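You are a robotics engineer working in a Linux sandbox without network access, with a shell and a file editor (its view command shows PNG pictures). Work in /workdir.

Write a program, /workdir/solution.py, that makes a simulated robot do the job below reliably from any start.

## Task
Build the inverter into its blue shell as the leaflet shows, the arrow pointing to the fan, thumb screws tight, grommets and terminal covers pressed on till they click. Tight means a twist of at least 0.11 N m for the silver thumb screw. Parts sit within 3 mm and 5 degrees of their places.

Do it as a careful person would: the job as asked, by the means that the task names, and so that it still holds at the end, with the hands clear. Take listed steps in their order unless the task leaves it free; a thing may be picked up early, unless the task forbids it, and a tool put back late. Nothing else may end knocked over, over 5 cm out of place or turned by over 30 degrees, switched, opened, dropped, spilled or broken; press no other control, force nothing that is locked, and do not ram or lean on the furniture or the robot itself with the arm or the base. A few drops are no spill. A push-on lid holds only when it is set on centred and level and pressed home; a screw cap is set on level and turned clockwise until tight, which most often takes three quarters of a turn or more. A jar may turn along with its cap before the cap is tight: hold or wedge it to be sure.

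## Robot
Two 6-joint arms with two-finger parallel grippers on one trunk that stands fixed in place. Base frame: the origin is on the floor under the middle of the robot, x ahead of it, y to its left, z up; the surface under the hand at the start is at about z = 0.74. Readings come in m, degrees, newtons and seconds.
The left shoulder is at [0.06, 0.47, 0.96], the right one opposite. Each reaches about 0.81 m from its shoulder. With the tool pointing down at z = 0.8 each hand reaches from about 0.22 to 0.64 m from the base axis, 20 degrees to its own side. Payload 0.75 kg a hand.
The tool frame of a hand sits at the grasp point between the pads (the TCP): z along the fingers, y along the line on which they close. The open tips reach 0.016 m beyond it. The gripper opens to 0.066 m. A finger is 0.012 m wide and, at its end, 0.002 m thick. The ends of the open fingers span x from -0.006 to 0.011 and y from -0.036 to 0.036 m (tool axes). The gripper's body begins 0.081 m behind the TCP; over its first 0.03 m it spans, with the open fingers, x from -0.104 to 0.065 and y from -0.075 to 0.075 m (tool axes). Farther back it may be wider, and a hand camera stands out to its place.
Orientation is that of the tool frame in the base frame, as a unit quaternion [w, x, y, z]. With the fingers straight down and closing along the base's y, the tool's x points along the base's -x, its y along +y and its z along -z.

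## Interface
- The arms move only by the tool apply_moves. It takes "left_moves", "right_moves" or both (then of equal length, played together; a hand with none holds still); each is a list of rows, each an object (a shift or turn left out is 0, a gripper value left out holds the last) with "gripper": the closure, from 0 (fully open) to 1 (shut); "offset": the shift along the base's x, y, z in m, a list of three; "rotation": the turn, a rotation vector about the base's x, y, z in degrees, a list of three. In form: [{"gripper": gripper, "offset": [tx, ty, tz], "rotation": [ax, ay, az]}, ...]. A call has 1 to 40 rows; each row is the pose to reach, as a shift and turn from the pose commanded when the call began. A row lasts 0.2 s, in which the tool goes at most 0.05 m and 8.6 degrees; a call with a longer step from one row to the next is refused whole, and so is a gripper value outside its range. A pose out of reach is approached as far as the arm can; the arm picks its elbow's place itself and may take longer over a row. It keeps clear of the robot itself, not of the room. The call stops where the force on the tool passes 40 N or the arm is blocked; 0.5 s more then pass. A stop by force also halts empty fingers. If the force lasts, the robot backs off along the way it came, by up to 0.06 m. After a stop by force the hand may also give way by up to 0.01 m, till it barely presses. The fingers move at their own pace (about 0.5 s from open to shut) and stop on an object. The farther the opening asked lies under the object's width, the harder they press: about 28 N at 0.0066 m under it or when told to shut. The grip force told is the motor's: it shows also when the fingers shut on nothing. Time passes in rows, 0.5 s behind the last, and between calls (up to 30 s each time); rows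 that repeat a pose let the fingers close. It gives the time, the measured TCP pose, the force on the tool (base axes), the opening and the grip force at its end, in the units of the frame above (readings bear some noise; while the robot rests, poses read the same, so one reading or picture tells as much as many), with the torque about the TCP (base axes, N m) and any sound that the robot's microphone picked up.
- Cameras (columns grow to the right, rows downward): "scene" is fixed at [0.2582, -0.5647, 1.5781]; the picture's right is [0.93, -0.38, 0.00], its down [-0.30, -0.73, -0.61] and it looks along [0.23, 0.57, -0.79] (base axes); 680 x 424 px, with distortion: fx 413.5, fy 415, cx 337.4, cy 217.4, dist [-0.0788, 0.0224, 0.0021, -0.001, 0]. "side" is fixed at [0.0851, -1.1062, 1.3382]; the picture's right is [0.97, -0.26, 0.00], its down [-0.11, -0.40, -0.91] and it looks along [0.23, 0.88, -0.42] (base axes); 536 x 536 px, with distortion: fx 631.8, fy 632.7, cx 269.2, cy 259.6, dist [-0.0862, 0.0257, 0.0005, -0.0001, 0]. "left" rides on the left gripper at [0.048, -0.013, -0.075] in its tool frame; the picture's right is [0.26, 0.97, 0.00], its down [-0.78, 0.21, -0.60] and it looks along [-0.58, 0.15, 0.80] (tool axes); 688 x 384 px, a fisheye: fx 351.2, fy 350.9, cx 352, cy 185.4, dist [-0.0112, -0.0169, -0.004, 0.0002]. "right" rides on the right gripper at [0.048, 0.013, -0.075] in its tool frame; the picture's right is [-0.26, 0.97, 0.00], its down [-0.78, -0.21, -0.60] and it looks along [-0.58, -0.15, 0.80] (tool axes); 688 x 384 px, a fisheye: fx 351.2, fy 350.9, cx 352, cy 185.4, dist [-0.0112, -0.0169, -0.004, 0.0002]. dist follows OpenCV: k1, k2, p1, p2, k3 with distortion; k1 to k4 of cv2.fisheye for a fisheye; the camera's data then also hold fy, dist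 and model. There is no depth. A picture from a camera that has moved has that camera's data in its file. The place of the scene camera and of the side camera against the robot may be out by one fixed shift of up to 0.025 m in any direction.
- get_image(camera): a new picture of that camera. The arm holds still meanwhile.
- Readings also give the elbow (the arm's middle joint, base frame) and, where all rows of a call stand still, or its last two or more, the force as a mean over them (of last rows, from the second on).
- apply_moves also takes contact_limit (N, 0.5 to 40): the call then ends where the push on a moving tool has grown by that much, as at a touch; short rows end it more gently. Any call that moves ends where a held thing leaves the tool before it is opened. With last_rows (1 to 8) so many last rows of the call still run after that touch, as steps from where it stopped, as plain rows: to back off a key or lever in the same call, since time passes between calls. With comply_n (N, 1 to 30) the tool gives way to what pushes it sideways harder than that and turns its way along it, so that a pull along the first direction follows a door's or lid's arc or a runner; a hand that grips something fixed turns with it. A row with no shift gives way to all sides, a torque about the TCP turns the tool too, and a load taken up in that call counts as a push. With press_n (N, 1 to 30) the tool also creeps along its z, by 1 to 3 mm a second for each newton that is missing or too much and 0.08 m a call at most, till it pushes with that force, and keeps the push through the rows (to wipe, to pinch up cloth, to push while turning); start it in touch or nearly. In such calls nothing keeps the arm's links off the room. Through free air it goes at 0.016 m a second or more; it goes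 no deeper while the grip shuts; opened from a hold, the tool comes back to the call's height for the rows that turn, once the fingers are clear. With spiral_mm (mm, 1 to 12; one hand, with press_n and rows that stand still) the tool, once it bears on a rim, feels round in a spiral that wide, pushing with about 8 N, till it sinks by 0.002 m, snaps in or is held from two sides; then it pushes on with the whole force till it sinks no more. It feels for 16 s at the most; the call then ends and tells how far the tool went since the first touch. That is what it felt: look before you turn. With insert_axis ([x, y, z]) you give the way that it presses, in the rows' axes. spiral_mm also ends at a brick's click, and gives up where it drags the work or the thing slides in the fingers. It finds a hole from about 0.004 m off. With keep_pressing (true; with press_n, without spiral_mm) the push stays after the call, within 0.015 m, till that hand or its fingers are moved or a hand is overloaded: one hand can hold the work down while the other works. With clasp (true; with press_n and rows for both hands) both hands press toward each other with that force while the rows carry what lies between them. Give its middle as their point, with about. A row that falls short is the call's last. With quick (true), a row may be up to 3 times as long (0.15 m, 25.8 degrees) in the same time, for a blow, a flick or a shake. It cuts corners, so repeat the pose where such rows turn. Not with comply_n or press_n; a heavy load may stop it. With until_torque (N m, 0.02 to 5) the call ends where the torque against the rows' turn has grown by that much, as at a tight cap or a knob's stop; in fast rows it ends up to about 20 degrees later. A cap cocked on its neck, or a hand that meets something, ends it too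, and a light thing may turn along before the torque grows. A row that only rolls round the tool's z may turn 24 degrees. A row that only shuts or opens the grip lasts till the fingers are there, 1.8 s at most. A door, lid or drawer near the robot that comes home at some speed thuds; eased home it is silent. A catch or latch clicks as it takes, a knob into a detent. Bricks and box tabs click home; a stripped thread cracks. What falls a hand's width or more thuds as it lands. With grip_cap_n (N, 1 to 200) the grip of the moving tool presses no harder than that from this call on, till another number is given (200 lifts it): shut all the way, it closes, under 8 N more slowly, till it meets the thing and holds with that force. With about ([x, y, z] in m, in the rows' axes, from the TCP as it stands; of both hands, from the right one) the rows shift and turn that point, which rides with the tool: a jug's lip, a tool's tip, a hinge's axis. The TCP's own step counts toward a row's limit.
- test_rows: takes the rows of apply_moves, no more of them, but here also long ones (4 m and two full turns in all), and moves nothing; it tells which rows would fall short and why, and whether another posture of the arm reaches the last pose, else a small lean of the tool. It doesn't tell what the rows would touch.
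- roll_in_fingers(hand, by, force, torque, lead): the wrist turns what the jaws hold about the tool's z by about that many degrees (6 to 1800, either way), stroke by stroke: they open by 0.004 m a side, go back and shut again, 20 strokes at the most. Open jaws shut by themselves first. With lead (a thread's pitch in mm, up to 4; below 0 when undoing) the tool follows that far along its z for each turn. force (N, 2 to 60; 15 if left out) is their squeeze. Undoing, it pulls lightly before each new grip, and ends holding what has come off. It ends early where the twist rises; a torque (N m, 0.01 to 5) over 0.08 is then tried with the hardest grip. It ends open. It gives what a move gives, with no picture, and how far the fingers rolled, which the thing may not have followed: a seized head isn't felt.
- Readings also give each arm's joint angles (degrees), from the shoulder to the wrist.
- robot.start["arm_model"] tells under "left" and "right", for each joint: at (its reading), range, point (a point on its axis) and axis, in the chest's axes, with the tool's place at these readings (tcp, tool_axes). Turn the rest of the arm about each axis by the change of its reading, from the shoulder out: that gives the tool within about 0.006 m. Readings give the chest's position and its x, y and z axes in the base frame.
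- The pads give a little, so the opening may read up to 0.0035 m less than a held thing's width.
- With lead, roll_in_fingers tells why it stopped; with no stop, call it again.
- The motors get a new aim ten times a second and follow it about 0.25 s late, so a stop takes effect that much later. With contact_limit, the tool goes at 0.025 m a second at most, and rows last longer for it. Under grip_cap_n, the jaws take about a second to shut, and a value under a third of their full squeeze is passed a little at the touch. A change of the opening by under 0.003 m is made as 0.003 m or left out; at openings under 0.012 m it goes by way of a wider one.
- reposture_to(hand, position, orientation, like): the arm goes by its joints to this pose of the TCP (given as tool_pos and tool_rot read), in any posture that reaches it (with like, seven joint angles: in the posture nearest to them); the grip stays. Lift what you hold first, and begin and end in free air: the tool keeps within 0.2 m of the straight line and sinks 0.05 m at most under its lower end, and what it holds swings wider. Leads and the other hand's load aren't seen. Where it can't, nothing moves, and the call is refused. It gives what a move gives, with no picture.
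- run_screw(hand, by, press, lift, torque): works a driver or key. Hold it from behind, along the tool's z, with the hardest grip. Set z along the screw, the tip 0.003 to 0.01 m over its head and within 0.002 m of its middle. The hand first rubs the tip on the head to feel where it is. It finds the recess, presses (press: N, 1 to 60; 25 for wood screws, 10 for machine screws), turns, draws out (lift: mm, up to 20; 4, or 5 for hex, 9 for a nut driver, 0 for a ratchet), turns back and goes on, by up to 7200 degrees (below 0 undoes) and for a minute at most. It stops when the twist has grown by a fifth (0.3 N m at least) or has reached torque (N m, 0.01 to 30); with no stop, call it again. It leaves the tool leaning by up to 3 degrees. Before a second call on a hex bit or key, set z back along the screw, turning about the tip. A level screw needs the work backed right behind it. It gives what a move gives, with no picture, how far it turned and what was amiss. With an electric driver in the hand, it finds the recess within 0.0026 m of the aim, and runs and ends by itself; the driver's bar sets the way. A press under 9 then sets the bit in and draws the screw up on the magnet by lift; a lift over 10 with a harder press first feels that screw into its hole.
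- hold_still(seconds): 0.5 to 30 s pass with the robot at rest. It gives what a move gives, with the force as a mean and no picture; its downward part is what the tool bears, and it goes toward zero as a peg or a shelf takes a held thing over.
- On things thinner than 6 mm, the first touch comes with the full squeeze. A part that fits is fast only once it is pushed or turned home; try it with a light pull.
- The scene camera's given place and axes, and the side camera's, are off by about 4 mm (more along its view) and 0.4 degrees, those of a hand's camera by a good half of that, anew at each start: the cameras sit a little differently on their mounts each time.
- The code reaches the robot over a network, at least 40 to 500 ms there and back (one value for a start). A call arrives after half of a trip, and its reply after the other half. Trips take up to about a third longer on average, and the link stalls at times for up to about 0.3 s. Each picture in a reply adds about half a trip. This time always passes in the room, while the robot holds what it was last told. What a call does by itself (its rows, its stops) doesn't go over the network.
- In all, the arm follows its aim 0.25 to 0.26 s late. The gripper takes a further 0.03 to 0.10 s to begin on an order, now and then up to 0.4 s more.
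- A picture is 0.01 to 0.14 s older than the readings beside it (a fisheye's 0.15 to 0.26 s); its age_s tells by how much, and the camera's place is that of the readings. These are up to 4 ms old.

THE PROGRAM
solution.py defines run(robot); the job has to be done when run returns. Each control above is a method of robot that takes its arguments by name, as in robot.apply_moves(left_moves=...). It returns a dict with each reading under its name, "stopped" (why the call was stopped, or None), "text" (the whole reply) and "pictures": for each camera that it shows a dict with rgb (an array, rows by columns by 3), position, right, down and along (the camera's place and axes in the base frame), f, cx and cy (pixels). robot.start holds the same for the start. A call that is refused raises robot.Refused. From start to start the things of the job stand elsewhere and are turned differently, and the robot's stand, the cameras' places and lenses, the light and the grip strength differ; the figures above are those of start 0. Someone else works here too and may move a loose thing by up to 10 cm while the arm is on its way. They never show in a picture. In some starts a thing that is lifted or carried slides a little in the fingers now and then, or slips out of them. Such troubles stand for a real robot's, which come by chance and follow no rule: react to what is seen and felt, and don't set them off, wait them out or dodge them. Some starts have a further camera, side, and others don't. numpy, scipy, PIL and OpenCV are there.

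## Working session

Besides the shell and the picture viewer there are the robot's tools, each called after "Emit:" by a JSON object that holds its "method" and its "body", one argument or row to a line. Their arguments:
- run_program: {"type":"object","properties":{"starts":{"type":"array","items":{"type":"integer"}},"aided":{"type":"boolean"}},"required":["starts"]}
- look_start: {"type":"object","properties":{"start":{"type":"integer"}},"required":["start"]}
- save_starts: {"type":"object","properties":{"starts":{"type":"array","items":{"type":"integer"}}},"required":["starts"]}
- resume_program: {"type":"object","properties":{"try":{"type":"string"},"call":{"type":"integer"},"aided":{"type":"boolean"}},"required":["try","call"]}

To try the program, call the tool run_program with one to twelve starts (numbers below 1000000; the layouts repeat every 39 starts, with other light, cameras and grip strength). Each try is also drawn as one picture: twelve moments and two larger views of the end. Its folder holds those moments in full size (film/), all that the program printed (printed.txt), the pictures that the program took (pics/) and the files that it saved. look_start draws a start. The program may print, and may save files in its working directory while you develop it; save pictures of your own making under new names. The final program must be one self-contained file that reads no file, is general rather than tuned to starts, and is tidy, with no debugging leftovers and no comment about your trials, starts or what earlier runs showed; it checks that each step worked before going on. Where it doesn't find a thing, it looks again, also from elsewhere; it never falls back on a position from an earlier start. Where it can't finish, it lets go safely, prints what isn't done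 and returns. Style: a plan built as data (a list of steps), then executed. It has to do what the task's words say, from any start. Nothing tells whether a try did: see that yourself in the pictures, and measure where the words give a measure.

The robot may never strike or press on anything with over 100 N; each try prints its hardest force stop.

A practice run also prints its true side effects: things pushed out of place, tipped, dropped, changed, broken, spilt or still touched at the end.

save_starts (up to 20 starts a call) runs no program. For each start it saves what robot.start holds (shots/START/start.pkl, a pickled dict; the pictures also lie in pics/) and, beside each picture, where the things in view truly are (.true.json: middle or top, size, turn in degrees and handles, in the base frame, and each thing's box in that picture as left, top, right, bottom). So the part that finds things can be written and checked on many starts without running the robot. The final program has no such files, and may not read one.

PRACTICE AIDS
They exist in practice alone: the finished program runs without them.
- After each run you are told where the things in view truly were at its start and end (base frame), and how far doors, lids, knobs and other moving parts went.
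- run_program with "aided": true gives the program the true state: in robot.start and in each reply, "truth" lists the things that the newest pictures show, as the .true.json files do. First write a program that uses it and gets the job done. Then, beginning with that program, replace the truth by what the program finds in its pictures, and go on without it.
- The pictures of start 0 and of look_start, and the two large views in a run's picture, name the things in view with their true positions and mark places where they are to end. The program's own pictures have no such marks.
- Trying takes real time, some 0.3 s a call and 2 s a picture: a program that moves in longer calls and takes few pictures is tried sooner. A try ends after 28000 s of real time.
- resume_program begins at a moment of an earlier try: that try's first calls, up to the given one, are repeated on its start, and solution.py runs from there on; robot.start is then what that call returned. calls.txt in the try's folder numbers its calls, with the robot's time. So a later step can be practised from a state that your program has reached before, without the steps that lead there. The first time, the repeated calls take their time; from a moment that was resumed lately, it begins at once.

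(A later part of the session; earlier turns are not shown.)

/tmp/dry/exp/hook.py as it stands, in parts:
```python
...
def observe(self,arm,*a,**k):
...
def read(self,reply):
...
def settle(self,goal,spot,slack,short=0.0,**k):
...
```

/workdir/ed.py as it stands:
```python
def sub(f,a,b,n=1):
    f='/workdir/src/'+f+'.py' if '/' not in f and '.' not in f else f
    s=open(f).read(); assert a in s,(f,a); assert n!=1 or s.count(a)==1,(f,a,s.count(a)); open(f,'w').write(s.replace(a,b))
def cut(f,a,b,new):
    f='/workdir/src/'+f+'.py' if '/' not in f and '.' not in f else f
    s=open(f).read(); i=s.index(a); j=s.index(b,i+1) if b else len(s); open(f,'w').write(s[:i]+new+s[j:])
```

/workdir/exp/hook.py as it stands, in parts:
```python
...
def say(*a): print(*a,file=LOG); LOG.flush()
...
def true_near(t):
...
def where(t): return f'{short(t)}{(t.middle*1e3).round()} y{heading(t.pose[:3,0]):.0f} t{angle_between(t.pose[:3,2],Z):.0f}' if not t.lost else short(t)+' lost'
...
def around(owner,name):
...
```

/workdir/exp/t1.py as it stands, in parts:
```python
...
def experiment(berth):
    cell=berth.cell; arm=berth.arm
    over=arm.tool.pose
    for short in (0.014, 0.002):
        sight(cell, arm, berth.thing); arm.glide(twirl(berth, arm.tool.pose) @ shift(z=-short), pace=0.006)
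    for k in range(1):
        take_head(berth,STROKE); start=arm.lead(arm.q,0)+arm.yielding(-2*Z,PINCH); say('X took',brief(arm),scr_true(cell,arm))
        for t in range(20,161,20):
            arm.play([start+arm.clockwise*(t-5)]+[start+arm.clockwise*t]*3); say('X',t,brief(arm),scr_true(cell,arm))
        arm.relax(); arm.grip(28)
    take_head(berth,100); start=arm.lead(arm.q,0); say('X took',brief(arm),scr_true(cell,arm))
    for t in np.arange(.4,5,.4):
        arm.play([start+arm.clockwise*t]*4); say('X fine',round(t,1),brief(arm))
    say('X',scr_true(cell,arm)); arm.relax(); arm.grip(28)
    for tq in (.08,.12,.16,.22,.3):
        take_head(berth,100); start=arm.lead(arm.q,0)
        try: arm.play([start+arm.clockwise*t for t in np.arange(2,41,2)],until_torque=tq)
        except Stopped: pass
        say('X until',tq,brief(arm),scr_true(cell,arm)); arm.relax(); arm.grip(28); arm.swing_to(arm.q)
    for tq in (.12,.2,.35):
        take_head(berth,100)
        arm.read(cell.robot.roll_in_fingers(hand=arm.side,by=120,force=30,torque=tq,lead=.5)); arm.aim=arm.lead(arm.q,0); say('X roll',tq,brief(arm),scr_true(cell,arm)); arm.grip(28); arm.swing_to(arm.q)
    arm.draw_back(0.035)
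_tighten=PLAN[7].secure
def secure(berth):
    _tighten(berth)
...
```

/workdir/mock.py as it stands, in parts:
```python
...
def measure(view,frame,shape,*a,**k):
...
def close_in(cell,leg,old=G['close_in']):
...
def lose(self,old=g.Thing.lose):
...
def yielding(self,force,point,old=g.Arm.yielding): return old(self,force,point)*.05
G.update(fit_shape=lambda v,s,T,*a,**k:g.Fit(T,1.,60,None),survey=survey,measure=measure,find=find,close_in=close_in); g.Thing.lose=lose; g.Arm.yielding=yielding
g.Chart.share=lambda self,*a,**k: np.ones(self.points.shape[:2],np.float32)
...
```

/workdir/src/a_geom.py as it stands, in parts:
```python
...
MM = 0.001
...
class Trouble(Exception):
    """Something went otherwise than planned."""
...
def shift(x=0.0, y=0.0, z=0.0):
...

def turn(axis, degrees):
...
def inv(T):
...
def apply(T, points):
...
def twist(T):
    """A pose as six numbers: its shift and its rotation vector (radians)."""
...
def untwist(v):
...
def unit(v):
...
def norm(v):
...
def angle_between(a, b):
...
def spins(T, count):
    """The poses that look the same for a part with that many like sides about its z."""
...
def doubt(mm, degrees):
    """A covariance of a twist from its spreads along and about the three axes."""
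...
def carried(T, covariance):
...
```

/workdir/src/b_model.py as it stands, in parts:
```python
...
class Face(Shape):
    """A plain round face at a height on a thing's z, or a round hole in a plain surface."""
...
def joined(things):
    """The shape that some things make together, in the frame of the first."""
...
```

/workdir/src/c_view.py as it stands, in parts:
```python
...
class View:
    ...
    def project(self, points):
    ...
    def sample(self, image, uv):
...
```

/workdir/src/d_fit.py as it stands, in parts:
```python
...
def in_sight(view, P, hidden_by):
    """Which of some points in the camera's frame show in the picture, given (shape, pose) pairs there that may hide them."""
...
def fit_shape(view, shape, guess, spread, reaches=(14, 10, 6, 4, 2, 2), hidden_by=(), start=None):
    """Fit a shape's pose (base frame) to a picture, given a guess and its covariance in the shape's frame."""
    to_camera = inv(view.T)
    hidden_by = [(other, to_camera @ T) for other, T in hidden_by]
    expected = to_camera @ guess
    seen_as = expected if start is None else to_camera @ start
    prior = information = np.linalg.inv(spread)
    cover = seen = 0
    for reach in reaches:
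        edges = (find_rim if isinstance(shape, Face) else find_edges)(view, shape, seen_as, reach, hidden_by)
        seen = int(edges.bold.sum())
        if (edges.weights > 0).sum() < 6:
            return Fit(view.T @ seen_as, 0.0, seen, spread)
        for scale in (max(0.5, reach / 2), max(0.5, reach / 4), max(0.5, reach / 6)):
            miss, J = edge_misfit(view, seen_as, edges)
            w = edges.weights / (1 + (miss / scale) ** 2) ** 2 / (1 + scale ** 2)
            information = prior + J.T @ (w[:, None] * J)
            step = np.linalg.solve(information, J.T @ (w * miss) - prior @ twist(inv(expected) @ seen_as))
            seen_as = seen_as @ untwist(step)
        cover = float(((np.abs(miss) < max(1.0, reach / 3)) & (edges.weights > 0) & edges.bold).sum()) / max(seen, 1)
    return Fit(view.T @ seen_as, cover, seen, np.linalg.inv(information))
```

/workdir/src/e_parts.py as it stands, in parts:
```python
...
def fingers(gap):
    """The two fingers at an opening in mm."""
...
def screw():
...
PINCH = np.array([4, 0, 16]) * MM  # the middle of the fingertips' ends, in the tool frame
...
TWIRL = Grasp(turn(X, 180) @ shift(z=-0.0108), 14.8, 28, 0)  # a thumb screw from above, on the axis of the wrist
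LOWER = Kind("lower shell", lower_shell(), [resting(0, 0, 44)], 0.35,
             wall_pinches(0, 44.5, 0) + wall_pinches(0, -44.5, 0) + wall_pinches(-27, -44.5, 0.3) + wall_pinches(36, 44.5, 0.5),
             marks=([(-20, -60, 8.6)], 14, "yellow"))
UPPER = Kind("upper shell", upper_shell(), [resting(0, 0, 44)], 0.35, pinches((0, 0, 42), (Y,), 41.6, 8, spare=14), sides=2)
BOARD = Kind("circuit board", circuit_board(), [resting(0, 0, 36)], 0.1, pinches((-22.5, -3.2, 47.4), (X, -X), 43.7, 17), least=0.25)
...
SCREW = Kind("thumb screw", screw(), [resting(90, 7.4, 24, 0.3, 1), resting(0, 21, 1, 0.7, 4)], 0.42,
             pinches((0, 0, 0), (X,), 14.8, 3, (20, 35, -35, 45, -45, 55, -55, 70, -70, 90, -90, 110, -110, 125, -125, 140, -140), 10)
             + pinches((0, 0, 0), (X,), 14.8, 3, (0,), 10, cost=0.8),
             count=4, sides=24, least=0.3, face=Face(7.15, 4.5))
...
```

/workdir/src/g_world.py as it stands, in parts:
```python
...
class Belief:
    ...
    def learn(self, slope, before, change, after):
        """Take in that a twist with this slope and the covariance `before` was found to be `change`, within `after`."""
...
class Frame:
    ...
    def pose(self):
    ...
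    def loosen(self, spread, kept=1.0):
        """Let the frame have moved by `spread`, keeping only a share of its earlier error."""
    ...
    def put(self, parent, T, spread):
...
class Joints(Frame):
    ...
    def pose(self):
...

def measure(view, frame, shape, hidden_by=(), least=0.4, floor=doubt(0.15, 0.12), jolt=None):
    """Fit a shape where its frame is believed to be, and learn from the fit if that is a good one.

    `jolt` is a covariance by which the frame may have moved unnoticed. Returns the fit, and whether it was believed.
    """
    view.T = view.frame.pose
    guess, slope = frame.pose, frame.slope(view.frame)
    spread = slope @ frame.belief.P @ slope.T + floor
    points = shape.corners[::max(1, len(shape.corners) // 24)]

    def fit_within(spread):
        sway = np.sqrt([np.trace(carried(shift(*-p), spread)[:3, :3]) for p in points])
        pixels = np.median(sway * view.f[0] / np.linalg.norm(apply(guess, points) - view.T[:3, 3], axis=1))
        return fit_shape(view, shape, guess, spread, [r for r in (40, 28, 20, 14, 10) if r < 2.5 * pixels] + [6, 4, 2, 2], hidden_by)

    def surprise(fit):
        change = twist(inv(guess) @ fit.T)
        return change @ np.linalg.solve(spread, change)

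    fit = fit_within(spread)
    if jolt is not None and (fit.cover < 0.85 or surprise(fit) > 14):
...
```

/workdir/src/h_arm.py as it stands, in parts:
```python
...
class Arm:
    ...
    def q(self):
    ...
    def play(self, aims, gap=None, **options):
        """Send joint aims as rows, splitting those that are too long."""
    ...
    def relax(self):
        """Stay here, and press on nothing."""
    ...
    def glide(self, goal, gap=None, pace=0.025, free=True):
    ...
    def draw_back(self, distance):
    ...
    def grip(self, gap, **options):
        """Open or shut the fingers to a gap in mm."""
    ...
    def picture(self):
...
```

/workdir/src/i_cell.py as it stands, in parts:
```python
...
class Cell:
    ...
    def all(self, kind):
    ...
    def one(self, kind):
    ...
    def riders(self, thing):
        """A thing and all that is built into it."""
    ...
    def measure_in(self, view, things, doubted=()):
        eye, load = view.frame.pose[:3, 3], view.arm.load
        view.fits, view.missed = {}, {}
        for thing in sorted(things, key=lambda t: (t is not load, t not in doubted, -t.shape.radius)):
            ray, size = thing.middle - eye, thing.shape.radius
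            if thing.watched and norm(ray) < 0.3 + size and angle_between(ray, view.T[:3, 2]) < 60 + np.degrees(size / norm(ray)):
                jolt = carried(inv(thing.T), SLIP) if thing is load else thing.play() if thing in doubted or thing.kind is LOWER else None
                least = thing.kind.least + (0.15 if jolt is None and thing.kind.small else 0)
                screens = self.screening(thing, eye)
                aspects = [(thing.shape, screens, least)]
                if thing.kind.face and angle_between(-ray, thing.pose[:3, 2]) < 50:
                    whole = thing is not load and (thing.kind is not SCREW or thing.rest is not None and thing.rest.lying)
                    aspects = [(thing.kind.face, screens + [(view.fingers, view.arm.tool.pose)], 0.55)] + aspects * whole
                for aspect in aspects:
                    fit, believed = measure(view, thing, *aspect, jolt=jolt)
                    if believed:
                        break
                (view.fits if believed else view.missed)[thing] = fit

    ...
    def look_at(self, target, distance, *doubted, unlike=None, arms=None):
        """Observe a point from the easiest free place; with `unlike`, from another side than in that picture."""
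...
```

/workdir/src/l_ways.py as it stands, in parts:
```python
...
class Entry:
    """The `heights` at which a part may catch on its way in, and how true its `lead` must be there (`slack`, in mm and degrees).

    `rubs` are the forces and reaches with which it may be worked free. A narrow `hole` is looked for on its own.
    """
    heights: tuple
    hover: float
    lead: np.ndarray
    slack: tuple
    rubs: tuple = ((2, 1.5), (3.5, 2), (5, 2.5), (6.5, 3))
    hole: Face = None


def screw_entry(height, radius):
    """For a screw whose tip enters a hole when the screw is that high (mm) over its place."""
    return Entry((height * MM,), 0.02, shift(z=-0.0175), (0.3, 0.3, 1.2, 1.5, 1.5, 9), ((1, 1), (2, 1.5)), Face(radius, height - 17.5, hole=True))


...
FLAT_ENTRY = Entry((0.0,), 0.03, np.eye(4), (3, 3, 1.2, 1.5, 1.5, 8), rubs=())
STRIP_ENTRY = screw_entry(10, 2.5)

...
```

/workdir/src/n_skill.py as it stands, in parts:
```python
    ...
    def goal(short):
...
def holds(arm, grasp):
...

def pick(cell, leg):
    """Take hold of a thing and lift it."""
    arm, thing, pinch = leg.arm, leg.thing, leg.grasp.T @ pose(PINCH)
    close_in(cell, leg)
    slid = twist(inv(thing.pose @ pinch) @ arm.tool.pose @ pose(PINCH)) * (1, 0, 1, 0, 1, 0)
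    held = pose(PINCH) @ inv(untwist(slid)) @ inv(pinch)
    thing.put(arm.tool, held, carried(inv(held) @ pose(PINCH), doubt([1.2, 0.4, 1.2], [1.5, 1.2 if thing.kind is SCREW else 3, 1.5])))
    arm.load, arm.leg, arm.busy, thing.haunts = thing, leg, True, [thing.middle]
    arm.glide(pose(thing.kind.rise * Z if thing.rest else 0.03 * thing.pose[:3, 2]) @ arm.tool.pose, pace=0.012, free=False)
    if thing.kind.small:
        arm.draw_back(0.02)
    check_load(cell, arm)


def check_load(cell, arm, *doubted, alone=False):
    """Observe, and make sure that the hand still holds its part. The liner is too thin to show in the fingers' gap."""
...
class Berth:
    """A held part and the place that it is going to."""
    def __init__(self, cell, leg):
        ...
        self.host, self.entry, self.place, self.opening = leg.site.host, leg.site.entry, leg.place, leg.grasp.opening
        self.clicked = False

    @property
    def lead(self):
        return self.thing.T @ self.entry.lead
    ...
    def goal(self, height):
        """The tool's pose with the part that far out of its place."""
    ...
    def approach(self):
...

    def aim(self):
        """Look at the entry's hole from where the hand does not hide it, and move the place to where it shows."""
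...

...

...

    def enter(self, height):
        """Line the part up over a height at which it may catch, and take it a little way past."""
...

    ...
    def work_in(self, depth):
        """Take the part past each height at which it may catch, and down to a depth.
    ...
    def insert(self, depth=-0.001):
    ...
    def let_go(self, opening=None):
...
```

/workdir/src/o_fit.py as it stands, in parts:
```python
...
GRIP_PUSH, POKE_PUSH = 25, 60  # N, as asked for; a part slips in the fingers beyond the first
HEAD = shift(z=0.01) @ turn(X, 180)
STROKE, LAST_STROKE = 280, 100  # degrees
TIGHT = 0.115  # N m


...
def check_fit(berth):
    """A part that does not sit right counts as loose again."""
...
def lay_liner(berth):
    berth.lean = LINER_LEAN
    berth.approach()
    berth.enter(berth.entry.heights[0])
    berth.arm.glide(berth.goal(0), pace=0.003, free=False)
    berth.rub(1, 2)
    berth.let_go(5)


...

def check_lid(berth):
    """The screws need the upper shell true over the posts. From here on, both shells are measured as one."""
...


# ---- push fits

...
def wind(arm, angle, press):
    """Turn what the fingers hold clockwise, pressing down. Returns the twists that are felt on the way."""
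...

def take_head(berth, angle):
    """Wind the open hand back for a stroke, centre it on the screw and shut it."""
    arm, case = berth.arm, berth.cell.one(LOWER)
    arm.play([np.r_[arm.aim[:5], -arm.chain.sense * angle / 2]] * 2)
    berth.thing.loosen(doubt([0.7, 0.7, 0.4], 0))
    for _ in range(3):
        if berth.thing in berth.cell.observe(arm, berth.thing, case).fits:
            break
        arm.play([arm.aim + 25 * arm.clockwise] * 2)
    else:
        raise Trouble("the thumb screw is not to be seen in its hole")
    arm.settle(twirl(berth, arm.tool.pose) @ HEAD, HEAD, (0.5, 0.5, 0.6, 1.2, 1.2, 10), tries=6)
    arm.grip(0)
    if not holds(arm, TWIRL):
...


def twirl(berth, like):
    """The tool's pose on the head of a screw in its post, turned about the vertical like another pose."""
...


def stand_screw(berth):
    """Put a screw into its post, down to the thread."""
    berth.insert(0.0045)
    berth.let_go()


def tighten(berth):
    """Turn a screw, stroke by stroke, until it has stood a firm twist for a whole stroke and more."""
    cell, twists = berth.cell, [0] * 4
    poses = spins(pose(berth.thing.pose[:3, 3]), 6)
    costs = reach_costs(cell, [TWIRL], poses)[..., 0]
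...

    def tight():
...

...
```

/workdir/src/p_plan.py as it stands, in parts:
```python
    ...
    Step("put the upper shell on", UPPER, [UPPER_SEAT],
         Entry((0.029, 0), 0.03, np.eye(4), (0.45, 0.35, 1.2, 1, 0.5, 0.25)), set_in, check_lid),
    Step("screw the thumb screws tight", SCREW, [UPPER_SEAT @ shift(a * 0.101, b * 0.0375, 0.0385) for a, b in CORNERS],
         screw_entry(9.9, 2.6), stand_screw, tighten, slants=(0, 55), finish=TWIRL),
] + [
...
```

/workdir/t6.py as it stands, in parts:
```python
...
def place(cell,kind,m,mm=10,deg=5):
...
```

```bash
cd /workdir && head -30 src/a_geom.py && sed -n 42,142p src/j_find.py && cat src/k_survey.py
```

```text
import itertools
from collections import namedtuple
from contextlib import contextmanager, suppress
from dataclasses import dataclass, replace
from functools import cache, cached_property

import cv2
import numpy as np
from scipy.linalg import block_diag
from scipy.sparse import coo_matrix
from scipy.sparse.csgraph import dijkstra
from scipy.spatial import ConvexHull
from scipy.spatial.transform import Rotation

MM = 0.001
TABLE = 0.74
X, Y, Z = np.eye(3)


class Trouble(Exception):
    """Something went otherwise than planned."""


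class Blind(Trouble):
    """No camera can get to see a spot."""


class Stopped(Trouble):
    """The robot broke off a move."""

        for view in views:
            uv, worth = self.lay(view, hidden)
            if worth.max() > 0.05:
                total, weight = total + worth * view.sample(view.shows(paint), uv) / 255, weight + worth
        return total / (weight + 0.05) + np.zeros(self.points.shape[:2], np.float32)

    def peaks(self, image, apart, count):
        """The places of the highest values."""
        image, found = image.copy(), []
        for _ in range(count):
            i, j = np.unravel_index(image.argmax(), image.shape)
            if image[i, j] > 0.05:
                found.append(self.points[i, j].astype(float))
                cv2.circle(image, (int(j), int(i)), round(apart / self.step), 0, -1)
        return found


def evidence(view, paint, uv):
    """For (1) or against (-1) a paint at some pixels. Bare bench speaks against it most."""
    like, bench = (view.sample(view.shows(p), uv) / np.float32(255) for p in (paint, "bench"))
    return like - (1 - like) * (0.25 + 0.75 * bench)


def match(views, shape, rests, at, hidden=()):
    """The resting pose near a point in which a shape best explains the best few pictures, or None."""
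    step = float(np.clip(shape.radius / 18, 0.8 * MM, 5 * MM))
    margin = round((0.45 * shape.radius + 4 * MM) / step)
    chart = Chart(at, 1.25 * shape.radius + margin * step, step)
    inner = (slice(margin, -margin),) * 2
    laid = [(view, *chart.lay(view, hidden, 0)) for view in views if norm(view.T[:3, 3] - at) < 0.45]
    laid = [(view.T[:3, 3], worth, {p: worth * evidence(view, p, uv) for p in set(shape.paints) - {"", "any"}})
            for view, uv, worth in sorted(laid, key=lambda one: -one[2][inner].sum())[:3]]
    points, best = chart.points[inner], None
    for rest in rests if laid else ():
        for T in spins(np.eye(4), rest.turns):
            T = shift(at[0], at[1], TABLE) @ T @ rest.T
            T[:2, 3] += at[:2] - apply(T, shape.middle)[:2]
            gain, most = 0, 0
            for eye, worth, votes in laid:
                solid = shape.cast(apply(inv(T), eye), unit(points.reshape(-1, 3) - eye) @ T[:3, :3])[1]
                paints = shape.paints[solid].reshape(points.shape[:2])
                stencils = {p: np.float32(paints == p) * (3 if p in TELLING and p != shape.paints[0] else 1) for p in votes}
                own = sum(cv2.matchTemplate(votes[p], stencils[p], cv2.TM_CCORR) for p in votes)
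                gain = gain + (own + 3 * cv2.dilate(own, np.ones((2 * round(1.6 * MM / step) + 1,) * 2))) / 4
                most = most + cv2.matchTemplate(worth + np.float32(0.05), sum(stencils.values()), cv2.TM_CCORR)
            i, j = np.unravel_index(gain.argmax(), gain.shape)
            if best is None or gain[i, j] * step ** 2 > best.gain:
                best = Match(gain[i, j] / most[i, j], gain[i, j] * step ** 2, shift((i - margin) * step, (j - margin) * step) @ T, rest)
    return best


def without_lines(image, length):
    """An image less the straight streaks in it that are at least so many cells long."""
    streaks, half = 0, length // 2
    for angle in np.radians(np.arange(0, 180, 12)):
        end = np.round(half * np.array([np.cos(angle), np.sin(angle)])).astype(int)
        line = cv2.line(np.zeros((2 * half + 1,) * 2, np.uint8), (half - end).tolist(), (half + end).tolist(), 1)
        streaks = np.maximum(streaks, cv2.morphologyEx(image, cv2.MORPH_OPEN, line))
    return image - streaks


def search(views, kind, centre, half, hidden=(), count=1):
    """The best matches for a kind of thing within an area, the best first."""
    size, found = kind.shape.radius, []
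    chart = Chart(np.r_[centre[:2], TABLE + apply(kind.rests[0].T, kind.shape.middle)[2]], half, np.clip(size / 8, 1.5 * MM, 6 * MM))
    share = chart.blur(chart.share(views, kind.shape.paints[0], hidden), size / 8)
    if kind.small:
        share = without_lines(share, round(3.5 * size / chart.step))
    share = chart.blur(cv2.morphologyEx(share, cv2.MORPH_OPEN, np.ones((1 + round(7 * MM / chart.step),) * 2)), size / 3)
    matches = [match(views, kind.shape, kind.rests, spot, hidden) for spot in chart.peaks(share, 1.2 * size, count + 1 + 3 * (size < 0.04))]
    for one in sorted(filter(None, matches), key=lambda m: -m.gain * max(m.score, 0)):
        if all(norm((one.T - other.T)[:2, 3]) > 0.9 * size for other in found):
            found.append(one)
    return found


def largest_patch(mask):
    count, labels, stats, _ = cv2.connectedComponentsWithStats(np.uint8(mask))
    return labels == 1 + stats[1:, cv2.CC_STAT_AREA].argmax() if count > 1 else None


def find_bounds(views):
    """Where the bench ends, as a flat shape of what lies round it, and where the leaflet stands; each with its pose."""
    chart = Chart((0.52, 0, TABLE), (0.38, 0.75), 4 * MM)
    top = largest_patch(cv2.morphologyEx(np.uint8(chart.share(views, "bench") > 0.5), cv2.MORPH_OPEN, np.ones((4, 4))))
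    if top is None:
        raise Trouble("the bench is not to be seen")
    x, y = (np.where(top, chart.points[..., k], np.nan) / MM for k in (0, 1))
    near = np.percentile(np.nanmin(x[:, top.any(axis=0)], axis=0), 25)
    rows = y[top.any(axis=1)][3:90]
    right, left = np.percentile(np.nanmin(rows, axis=1), 8), np.percentile(np.nanmax(rows, axis=1), 85)
    bounds = [(Shape([box(*sides, (-1, 0), "any") for sides in (
        ((0, near), (-900, 900)), ((0, 1000), (-900, right)), ((0, 1000), (left, 900)))], 20.0), shift(z=TABLE))]
    paper = (chart.share(views, "paper", bounds) > 0.4) & (chart.points[..., 0] > near * MM + 0.3)
    paper = largest_patch(cv2.morphologyEx(np.uint8(paper), cv2.MORPH_CLOSE, np.ones((5, 5))))
    if paper is not None and paper.sum() > 100:
        corners = cv2.approxPolyDP(cv2.convexHull(chart.points[paper][:, :2].copy()), 0.012, True)[:, 0]
        sides = [(a, b) for a, b in zip(corners, np.roll(corners, -1, axis=0)) if abs(wrap(heading(b - a) + 90)) < 30]
        for a, b in sorted(sides, key=lambda side: -norm(side[1] - side[0]))[:1]:
            bounds.append((leaflet(), flat(*(a + b) / 2, heading(b - a) + 90)))
    return bounds


# ---------------------------------------------------------------- looking over the bench

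TOUR = [(0.28, 0.46), (0.28, 0.26), (0.28, 0.06), (0.47, 0.06), (0.47, 0.26), (0.47, 0.46), (0.65, 0.4), (0.65, 0.22), (0.63, 0.04)]
WHOLE_BENCH = (0.48, 0.0), (0.31, 0.58)


def calibrate(cell):
    """Find how each camera sits on its hand, and park the arms."""
    for arm in cell.arms:
        seen = arm.sight_fingers(cell.robot.start["pictures"][arm.side])
        arm.swing_to(PARKED)
        if not (seen or arm.sight_fingers(arm.picture())):
            raise Trouble("the %s camera does not show its fingers" % arm.side)


def tour(cell):
    """Pictures of the whole bench, from each hand over its own half."""
    views = []
    for arm, (x, y) in itertools.product(cell.arms, TOUR):
        with suppress(Blind):
            views.append(cell.look_at((x, -y * arm.chain.sense, TABLE), 0.25, arms=[arm]))
    return views


def revisit(cell, views, things):
    """Measure things in earlier pictures, which also tells better where those were taken from."""
    present = [arm.reply for arm in cell.arms]
    for view in views:
        view.arm.read(view.reply)
        cell.measure_in(view, things)
    for arm, reply in zip(cell.arms, present):
        arm.read(reply)
    for view in views:
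        view.T = view.arm.chain.forward(view.q + view.arm.joints.offset) @ view.arm.camera.T


def known(cell, kind):
    """What is not to be mistaken for a kind of thing: all that has been found, but for what it may lie on, and what is round the bench."""
    under = cell.all(STRIP) if kind.small else cell.all(STAND) if kind in (LINER, PAD) else cell.all(RACK) if kind in (FAN, OUTLET) else []
    return cell.scenery(under)[:-1] + ([] if kind in (LOWER, UPPER) else cell.bounds[:1])


def oriented(views, kind, T):
    """A pose or its reverse, whichever the pictures show the thing's marks for."""
    def marks(T):
        places, half, paint = kind.marks
        return sum(Chart(p, half * MM, MM).share(views, paint).mean() for p in apply(T, np.array(places) * MM))

    return max(spins(T, 2), key=marks) if kind.marks else T


def inspect(cell, thing, kind, spot):
    """Look closely whether a lost thing lies at a spot, and how; from another side too if one picture leaves doubt."""
    views, strip = [], cell.one(STRIP)
    rests = thing.kind.rests if strip.shape.depth(apply(inv(strip.pose), [spot]))[0] < 0 else kind.rests
    with suppress(Blind):
        while len(views) < 2:
            views.append(cell.look_at(spot, 0.14 + 0.8 * kind.shape.radius, unlike=views[0] if views else None))
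            found = match(views, kind.shape, rests, spot, known(cell, thing.kind))
            if found is None or found.score < kind.sure:
                continue
            thing.lie(oriented(views, kind, found.T), found.rest, 2, 10)
            if thing.haunts and not kind.small and thing.kind is not LOWER:
                thing.loosen(thing.leeway([0, 0, 4], [5, 5, 0]))
            cell.measure_in(views[-1], cell.riders(thing), [thing])
            doubtful = len(views) == 1 and found.score < 0.65
            if max([fit.cover for fit in views[-1].fits.values()], default=0) > kind.least + (0.3 if doubtful else 0.1):
                return
            thing.lose()
            thing.haunts.pop()


def find(cell, views, kind, centre, half):
    """Look for the lost things of a kind in an area of some pictures. Tells whether all have been found."""
    lost = [t for t in cell.all(kind) if t.lost]
    whole = replace(kind, shape=joined(cell.riders(lost[0])), rests=kind.rests[:1] if kind is SCREW else kind.rests)
    for found in search(views, whole, centre, half, known(cell, kind), len(lost)):
        if lost and found.score > kind.sure / 2:
            inspect(cell, lost[0], whole, apply(found.T, kind.shape.middle))
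            lost = [t for t in lost if t.lost]
    return not lost


def seek(cell, thing):
    """Find a lost thing again: near where it last was, or else anywhere on the bench. Tells whether it was found."""
    views = []
    for spot in [np.r_[haunt[:2], TABLE] for haunt in thing.haunts[:-3:-1]]:
        for k in range(2):
            with suppress(Blind):
                views.append(cell.look_at(spot, 0.26, unlike=views[-1] if k and views else None))
                if find(cell, views, thing.kind, spot, 0.13):
                    return True
    return find(cell, views + tour(cell), thing.kind, *WHOLE_BENCH)


def survey(cell):
    """Find all things: the large ones, by which the cameras are placed, then the small ones."""
    views = tour(cell)
    for kinds in ((LOWER, UPPER, LINER), (BOARD, FAN, OUTLET, RACK, STAND, STRIP)):
        cell.bounds = find_bounds(views)
        things = [cell.add(kind) for kind in kinds]
        for thing in filter(lambda thing: thing.lost, things * 2):
            held = {RACK: FAN, STAND: LINER}.get(thing.kind)
            area = (cell.one(held).middle, 0.08) if held else WHOLE_BENCH
            for found in search(views, thing.kind, *area, known(cell, thing.kind))[:1]:
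                if found.score > thing.kind.sure:
                    thing.lie(oriented(views, thing.kind, found.T), found.rest, 10, 5)
        revisit(cell, views, things)
        for thing in things:
            if not (thing.lost or thing.kind in (RACK, STAND) or any(thing in view.fits for view in views)):
                thing.lose()
    for kind in (PAD, RED_COVER, BLACK_COVER, GROMMET, SCREW):
        for _ in range(kind.count):
            cell.add(kind)
    for kind in dict.fromkeys(thing.kind for thing in cell.things if thing.lost and thing.kind not in (RACK, STAND)):
        with suppress(Trouble):
            find(cell, views, kind, *WHOLE_BENCH)
```

```bash
cd /workdir && cat > /tmp/e3.py <<'E'
from ed import *
sub('a_geom','from scipy.sparse import coo_matrix','from scipy.ndimage import gaussian_filter\nfrom scipy.sparse import coo_matrix')
open('src/d_fit.py','a').write('''

def find_bore(view, hole, expected):
    """Where the bore of a brass post lies under a hole of the upper shell: a shift from the pose of the hole's mouth."""
    step, eye = 0.2 * MM, apply(inv(hole), view.T[:3, 3])
    grid = np.stack(np.meshgrid(*[np.arange(-20, 21) * step] * 2, [0], indexing="ij"), -1)[:, :, 0]
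    centres = grid[6:-6, 6:-6].reshape(-1, 1, 1, 3)

    def within(radius, depth, centre=0):
        return np.clip(0.5 + (radius * MM - np.linalg.norm((grid - depth * MM * eye / eye[2] - centre)[..., :2], axis=-1)) / step, 0, 1)

    window, blur = within(2.6, 0) * within(2.6, 2), norm(eye) / view.f[0] / step
    layers = np.stack(np.broadcast_arrays(window * (within(4.27, 2, centres) - within(2, 2, centres)), window, within(2.6, 0), 1.0), 1)
    layers = gaussian_filter(layers, (0, 0, blur, blur)).reshape(len(centres), 4, -1)
    red = view.sample(view.colour, view.project(apply(hole, grid)))[..., 0].ravel()
    shades = np.linalg.solve(layers @ layers.transpose(0, 2, 1) + 1e-3 * np.eye(4), (layers @ red)[..., None])
    miss = np.hypot(((shades * layers).sum(axis=1) - red).std(axis=1), 0.01) + (shades[:, 0, 0] < 0)
    astray = np.linalg.norm((centres[:, 0, 0] - apply(inv(hole), expected))[:, :2], axis=1)
    return centres[np.argmin(30 * np.log(miss) + np.log1p((astray / MM) ** 2)), 0, 0]
''')
sub('g_world','''def measure(view, frame, shape, hidden_by=(), least=0.4, floor=doubt(0.15, 0.12), jolt=None):''','''def measure(view, frame, shape, hidden_by=(), least=0.4, floor=doubt(0.15, 0.12), jolt=None):''')
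sub('g_world','''    points = shape.corners[::max(1, len(shape.corners) // 24)]

    def fit_within(spread):
        sway = np.sqrt([np.trace(carried(shift(*-p), spread)[:3, :3]) for p in points])
''','''    points, depth = shape.corners[::max(1, len(shape.corners) // 24)], 0
    if isinstance(shape, Face):  # a rim's size is not seen well enough to tell how far away it is
        ray = np.r_[unit(apply(inv(guess), view.T[:3, 3]) - shape.middle), 0, 0, 0]
        depth = np.outer(ray, ray) * 0.005 ** 2
        spread = spread + depth

    def fit_within(spread):
        sway = np.sqrt([np.trace(carried(shift(*-p), spread - depth)[:3, :3]) for p in points])
''')
sub('i_cell','''view.arm.tool.pose)], 0.55)]''','''view.arm.tool.pose)], 0.5)]''')
sub('d_fit','''    cover = seen = 0
''','''    cover, seen, round_face = 0, 0, isinstance(shape, Face)
''')
sub('d_fit','(find_rim if isinstance(shape, Face) else find_edges)','(find_rim if round_face else find_edges)')
sub('d_fit','max(1.0, reach / 3))','max(1.0 + 0.3 * round_face, reach / 3))')
sub('n_skill','''    thing.put(arm.tool, held, carried(inv(held) @ pose(PINCH), doubt([1.2, 0.4, 1.2], [1.5, 1.2 if thing.kind is SCREW else 3, 1.5])))
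''','''    spread = doubt([2, 0.4, 2], [1, 1.2, 1]) if thing.kind is SCREW else doubt([1.2, 0.4, 1.2], [1.5, 3, 1.5])
    thing.put(arm.tool, held, carried(inv(held) @ pose(PINCH), spread))
''')
# entries
sub('l_ways','''    `rubs` are the forces and reaches with which it may be worked free. A narrow `hole` is looked for on its own.
''','''    `rubs` are the forces and reaches with which it may be worked free. A narrow `hole` is looked for on its own.
''')
cut('l_ways','def screw_entry','Site = ','''def screw_entry(mouth, radius, neck):
    """For a screw whose tip enters a hole, and passes its narrowest place, when the screw is that high (mm) over its place."""
    return Entry((neck * MM,), 0.02, shift(z=-0.0175), (0.3, 0.3, 1.2, 1.5, 1.5, 9), ((1, 0.8), (1.5, 1.1), (2, 1.5)),
                 Face(radius, mouth - 17.5, hole=True))


''')
sub('l_ways','screw_entry(10, 2.5)','screw_entry(10, 2.5, 10)')
sub('p_plan','screw_entry(9.9, 2.6)','screw_entry(9.9, 2.6, 8.7)')
cut('n_skill','    def aim(self):','    def enter(self','''    def find_hole(self, view):
        """The pose of the mouth of the entry's hole, if that shows in a picture."""
        fit = fit_shape(view, self.entry.hole, self.host.pose @ self.place, doubt([2, 2, 0.01], 0.01), (10, 6, 4, 2, 2))
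        return fit.T @ pose(self.entry.hole.middle) if fit.cover > 0.7 else None

    def touch_down(self):
        """Stand the part's tip beside the entry's hole, which tells how far it stands out of the fingers."""
        arm, belief, top = self.arm, self.cell.belief, (self.entry.hole.middle - self.entry.lead[:3, 3])[2]
        self.lean = shift(x=0.006)
        arm.glide(self.goal(top + 0.005), pace=0.012)
        for height in top + np.arange(1, -10, -2) * MM:
            arm.glide(self.goal(height), pace=0.003, free=False)
            if self.off[2] > height + 0.003:
                slope = self.thing.slope(self.host)[2:3]
                belief.learn(slope, slope @ belief.P @ slope.T + (0.2 * MM) ** 2, [top - self.off[2]], 0)
                arm.glide(self.goal(top + 0.008), pace=0.004, free=False)
                return
        raise Trouble("the %s meets nothing where it should" % self.thing.name)

    def aim(self):
        """Look at the entry's hole from where the hand does not hide it, and move the place to where it shows."""
        arm, thing = self.arm, self.thing
        over = self.goal(self.entry.heights[0] + 0.014)
        round_it = apply(self.host.pose @ self.place, self.entry.hole.rim * (2, 2, 1))

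        def shows(T):
            camera = inv(T @ arm.camera.T)
            return in_sight(last, apply(camera, round_it), [(last.fingers, camera @ T), (thing.shape, camera @ T @ thing.T)]).all()

        last, steps = arm.view, sorted(itertools.product(np.arange(-24, 25, 4) * MM, repeat=2), key=norm)
        arm.glide(next(filter(shows, (pose((*step, 0)) @ over for step in steps)), over), pace=0.012)
        view = check_load(self.cell, arm, self.cell.one(LOWER))
        if thing not in view.fits or angle_between((arm.leg.grasp.T @ thing.T)[:3, 2], Z) > 8:
            raise Trouble("the %s has turned in the fingers" % thing.name)
        mouth = self.find_hole(view)
        if mouth is None:
            raise Trouble("the hole for the %s is not to be seen" % thing.name)
        if self.site.seat is not None:
            bore = find_bore(view, mouth, (self.host.pose @ self.site.seat)[:3, 3])
            mouth = mouth @ pose(bore * min(1.0, 0.5 + 0.3 * MM / (norm(bore) + 1e-6)))
        self.place = inv(self.host.pose) @ mouth @ pose(-self.entry.hole.middle)

''')
sub('o_fit','''    berth.insert(0.0045)
    berth.let_go()
''','''    berth.approach()
    berth.touch_down()
    berth.work_in(0.004)
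    berth.let_go()
''')
cut('o_fit','def check_lid','# ---- push fits','''def lid_offsets(cell):
    """How far the upper shell's holes lie off their posts at two opposite corners, in the case's axes."""
    case, offsets = cell.one(LOWER), []
    for a in (1, -1):
        for b in (a, -a, a):
            post = shift(a * 0.101, b * 0.0375, 0.0609)
            with suppress(Blind):
                view = cell.look_at((case.pose @ post)[:3, 3], 0.14, cell.one(UPPER))
                fit = fit_shape(view, LID_HOLE, case.pose @ post, doubt([2, 2, 0.01], 0.01), (10, 6, 4, 2, 2))
                if fit.cover > 0.7:
                    offsets.append(-find_bore(view, fit.T, (case.pose @ post)[:3, 3]))
                    break
        else:
            raise Trouble("the upper shell's holes are not to be seen")
    return np.array(offsets)


def true_lid(berth):
    """Shift the upper shell until its holes are over the posts. From here on, both shells are measured as one."""
    cell, lid, case = berth.cell, berth.thing, berth.cell.one(LOWER)
    check_fit(berth)
    for allowed in (0.7, 0.8, 1.0, 1.2, 1.6):
        offsets = lid_offsets(cell)
        off = np.r_[offsets.mean(axis=0), 0, 0, (offsets[0] - offsets[1])[1] / 0.202]
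        lid.put(case, untwist(off) @ berth.place, doubt([0.3, 0.3, 0.2], [0.3, 0.1, 0.15]))
        if np.linalg.norm(offsets, axis=1).max() < allowed * MM:
            break
        arm, grasp = berth.arm, berth.leg.grasp
        close_in(cell, berth.leg._replace(pick=lid.pose))
        try:
            spot = inv(arm.tool.pose) @ case.pose @ untwist(off) @ berth.place
            arm.settle(case.pose @ shift(z=0.001) @ berth.place, spot, (0.3, 0.3, 1.0, 1.5, 0.4, 0.2), tries=12, touching=True)
            arm.relax()
        finally:
            arm.grip(grasp.opening)
            arm.draw_back(0.035)
            lid.put(case, berth.place, lid.play())
    else:
        lid.seat = None
        raise Trouble("the upper shell's holes are off the posts")
    lid.put(case, lid.T, doubt(0, 0))
    case.shape = joined([case, lid])
    for thing in cell.riders(cell.one(BOARD)) + [lid]:
        thing.watched = False


''')
sub('o_fit',', touching=True','')
sub('o_fit','HEAD = shift','LID_HOLE = Face(2.6, 0, hole=True)\nHEAD = shift')
sub('p_plan','check_lid','true_lid')
sub('n_skill','''        self.clicked = False

    @property
    def lead''','''        self.leg, self.clicked = leg, False

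    @property
    def lead''')
cut('o_fit','def take_head','def twirl','''def take_head(berth, angle):
    """Wind the open hand back for a stroke, centre it on the screw and shut it. Returns how far it may turn."""
    arm = berth.arm
    arm.play([np.r_[arm.aim[:5], -arm.chain.sense * angle / 2]] * 2)
    berth.cell.observe(arm)
    arm.settle(twirl(berth, arm.tool.pose) @ HEAD, HEAD, (0.5, 0.5, 0.6, 1.2, 1.2, 10), tries=6)
    arm.grip(0)
    if not holds(arm, TWIRL):
        raise Trouble("the fingers did not shut on the thumb screw")
    return angle / 2 - arm.chain.sense * arm.q[5]


''')
cut('o_fit','''    for short in (0.014, 0.002):''',None,'''    for short in (0.014, 0.002):
        view = cell.observe(arm, screw)
        if screw not in view.fits and berth.find_hole(view) is not None:
            screw.lose()
            raise Trouble("the thumb screw is not in its hole")
        arm.glide(twirl(berth, arm.tool.pose) @ shift(z=-short), pace=0.006)
    try:
        for _ in range(20):
            angle = take_head(berth, STROKE if max(twists[-2:]) < TIGHT else LAST_STROKE)
            with suppress(Stopped):
                twists += wind(arm, angle, 2)
            arm.relax()
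            arm.grip(TWIRL.opening)
            if tight():
                return
            screw.T = screw.T @ shift(z=-np.clip(berth.off[2], 0, PITCH * angle / 360))
            screw.loosen(doubt([0.25, 0.25, 0.15], 0))
    finally:
        arm.grip(TWIRL.opening)
        arm.draw_back(0.035)
    raise Trouble("the thumb screw does not get tight")
''')
sub('o_fit','cell, twists = berth.cell, [0] * 4','cell, screw, twists = berth.cell, berth.thing, [0] * 4')
sub('o_fit','poses = spins(pose(berth.thing.pose[:3, 3]), 6)','poses = spins(pose(screw.pose[:3, 3]), 6)')
sub('o_fit','TIGHT = 0.115  # N m','TIGHT = 0.115  # N m\nPITCH = 0.5 * MM')
E
PYTHONPATH=$PYTHONPATH:. python /tmp/e3.py && grep -n "def middle\|self.middle" src/b_model.py && cat >> exp/hook.py <<'E'
@around(None,'find_bore')
def _(old,view,hole,expected):
    r=old(view,hole,expected); e=apply(inv(hole),view.T[:3,3]); say('  bore',r[:2]*1e3,'expected',apply(inv(hole),expected)[:2]*1e3,f'a{angle_between(e,Z):.0f} d{norm(e)*1e3:.0f}'); return r
@around(Berth,'touch_down')
def _(old,self):
    T=self.thing.T; old(self); say('  touch',twist(inv(T)@self.thing.T)[:3]*1e3,where(self.thing),true_near(self.thing))
E
python - <<'E'
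import re
s=open('/workdir/mock.py').read()
s=s.replace("G.update(fit_shape=","def touch_down(self): pass\ng.Berth.touch_down=touch_down; LID=[1.5,1.5]\nG['find_bore']=lambda *a: np.array([LID.pop()*1e-3 if LID else 2e-4,0,0])\nG.update(fit_shape=")
open('/workdir/mock.py','w').write(s)
E
python build.py exp/hook.py && python mock.py 2 | tail -5; grep -n "TROUBLE\|Error" /tmp/mock/log.txt | head; grep -n -B3 -A3 "take up" runs/035_start2/log.txt | grep CHECK
```

```text
44:        self.middle, self.radius = (self.low + self.high) / 2, norm(self.high - self.low) / 2
3006 lines
mock 2: robot 1000 s, real 24 s
364-CHECKPOINT 445 841.5
366-CHECKPOINT 445 841.5
```

```bash
cd /workdir && cat > /tmp/e4.py <<'E'
from ed import *
cut('n_skill','def pick(cell, leg)','    spread = doubt([2','''def grasped(leg):
    """A part's pose in the tool frame once the fingers have shut on it and drawn it between them."""
    pinch = leg.grasp.T @ pose(PINCH)
    slid = twist(inv(leg.thing.pose @ pinch) @ leg.arm.tool.pose @ pose(PINCH)) * (1, 0, 1, 0, 1, 0)
    return pose(PINCH) @ inv(untwist(slid)) @ inv(pinch)


def pick(cell, leg):
    """Take hold of a thing and lift it."""
    close_in(cell, leg)
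    arm, thing, held = leg.arm, leg.thing, grasped(leg)
''')
sub('o_fit','''            spot = inv(arm.tool.pose) @ case.pose @ untwist(off) @ berth.place
            arm.settle(case.pose @ shift(z=0.001) @ berth.place, spot, (''','''            lid.T = untwist(off) @ berth.place
            arm.settle(case.pose @ shift(z=0.001) @ berth.place, grasped(berth.leg), (''')
E
PYTHONPATH=$PYTHONPATH:. python /tmp/e4.py && sed -i 's/sight(cell, arm, berth.thing); arm.glide/cell.observe(arm, berth.thing); arm.glide/' exp/t1.py && python build.py exp/hook.py && python mock.py 2 | tail -5; grep -n "TROUBLE\|Error" /tmp/mock/log.txt | head; python build.py exp/hook.py exp/t1.py
```

```text
3011 lines
mock 2: robot 1005 s, real 26 s
3048 lines
```

Emit:
{"method": "resume_program", "body": {
  "try": "035_start2",
  "call": 445,
  "aided": true
}}

```text
start 2: the program ran to its end; ended at 2829 s after 1253 calls; force stops 1, the hardest at 40 N; side effects: none; picture: runs/038_start2/film.png
truly, at the start (base frame, m): blue lower shell middle [0.554, 0.019, 0.769], turned 97.0 degrees; pale green insulating liner middle [0.475, 0.295, 0.758], turned -90.0 degrees; tested circuit board middle [0.331, 0.354, 0.764], turned 179.0 degrees; pink thermal pad middle [0.557, 0.293, 0.758], turned -86.0 degrees; blue finned upper shell middle [0.367, -0.339, 0.761], turned -88.0 degrees; black fan end middle [0.52, -0.198, 0.771], turned -180.0 degrees; black outlet end middle [0.52, -0.27, 0.77], turned 0.0 degrees; black rubber grommet middle [0.439, 0.076, 0.749], turned 33.0 degrees; silver thumb screw middle [0.386, 0.107, 0.747], turned 177.0 degrees; black rubber grommet middle [0.514, 0.185, 0.749], turned -157.0 degrees; silver thumb screw middle [0.405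, -0.182, 0.747], turned -24.0 degrees; black rubber grommet middle [0.422, -0.094, 0.749], turned 115.0 degrees; silver thumb screw middle [0.281, 0.147, 0.747], turned -41.0 degrees; black rubber grommet middle [0.36, 0.198, 0.749], turned 175.0 degrees; silver thumb screw middle [0.417, -0.04, 0.747], turned -16.0 degrees; black terminal cover middle [0.704, -0.251, 0.749], turned -102.0 degrees
truly, at the end (base frame, m): blue lower shell middle [0.443, -0.041, 0.769], turned 109.0 degrees; pale green insulating liner middle [0.475, 0.295, 0.758], turned -90.0 degrees; tested circuit board middle [0.331, 0.354, 0.764], turned 179.0 degrees; pink thermal pad middle [0.557, 0.293, 0.758], turned -86.0 degrees; blue finned upper shell middle [0.443, -0.041, 0.791], turned 109.0 degrees; black fan end middle [0.482, -0.151, 0.771], turned 19.0 degrees; black outlet end middle [0.407, 0.059, 0.77], turned -161.0 degrees; black rubber grommet middle [0.274, -0.028, 0.749], turned 93.0 degrees; silver thumb screw middle [0.512, -0.124, 0.803], turned -162.0 degrees; black rubber grommet middle [0.514, 0.185, 0.749], turned -157.0 degrees; silver thumb screw middle [0.374, 0.042, 0.803], turned -65.0 degrees; black rubber grommet middle [0.312, -0.178, 0.747], turned 63.0 degrees; silver thumb screw middle [0.444, 0.067, 0.803], turned 74.0 degrees; black rubber grommet middle [0.36, 0.198, 0.749], turned 175.0 degrees; silver thumb screw middle [0.441, -0.149, 0.803], turned 64.0 degrees; black terminal cover middle [0.461, -0.172, 0.786], turned -163.0 degrees
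```

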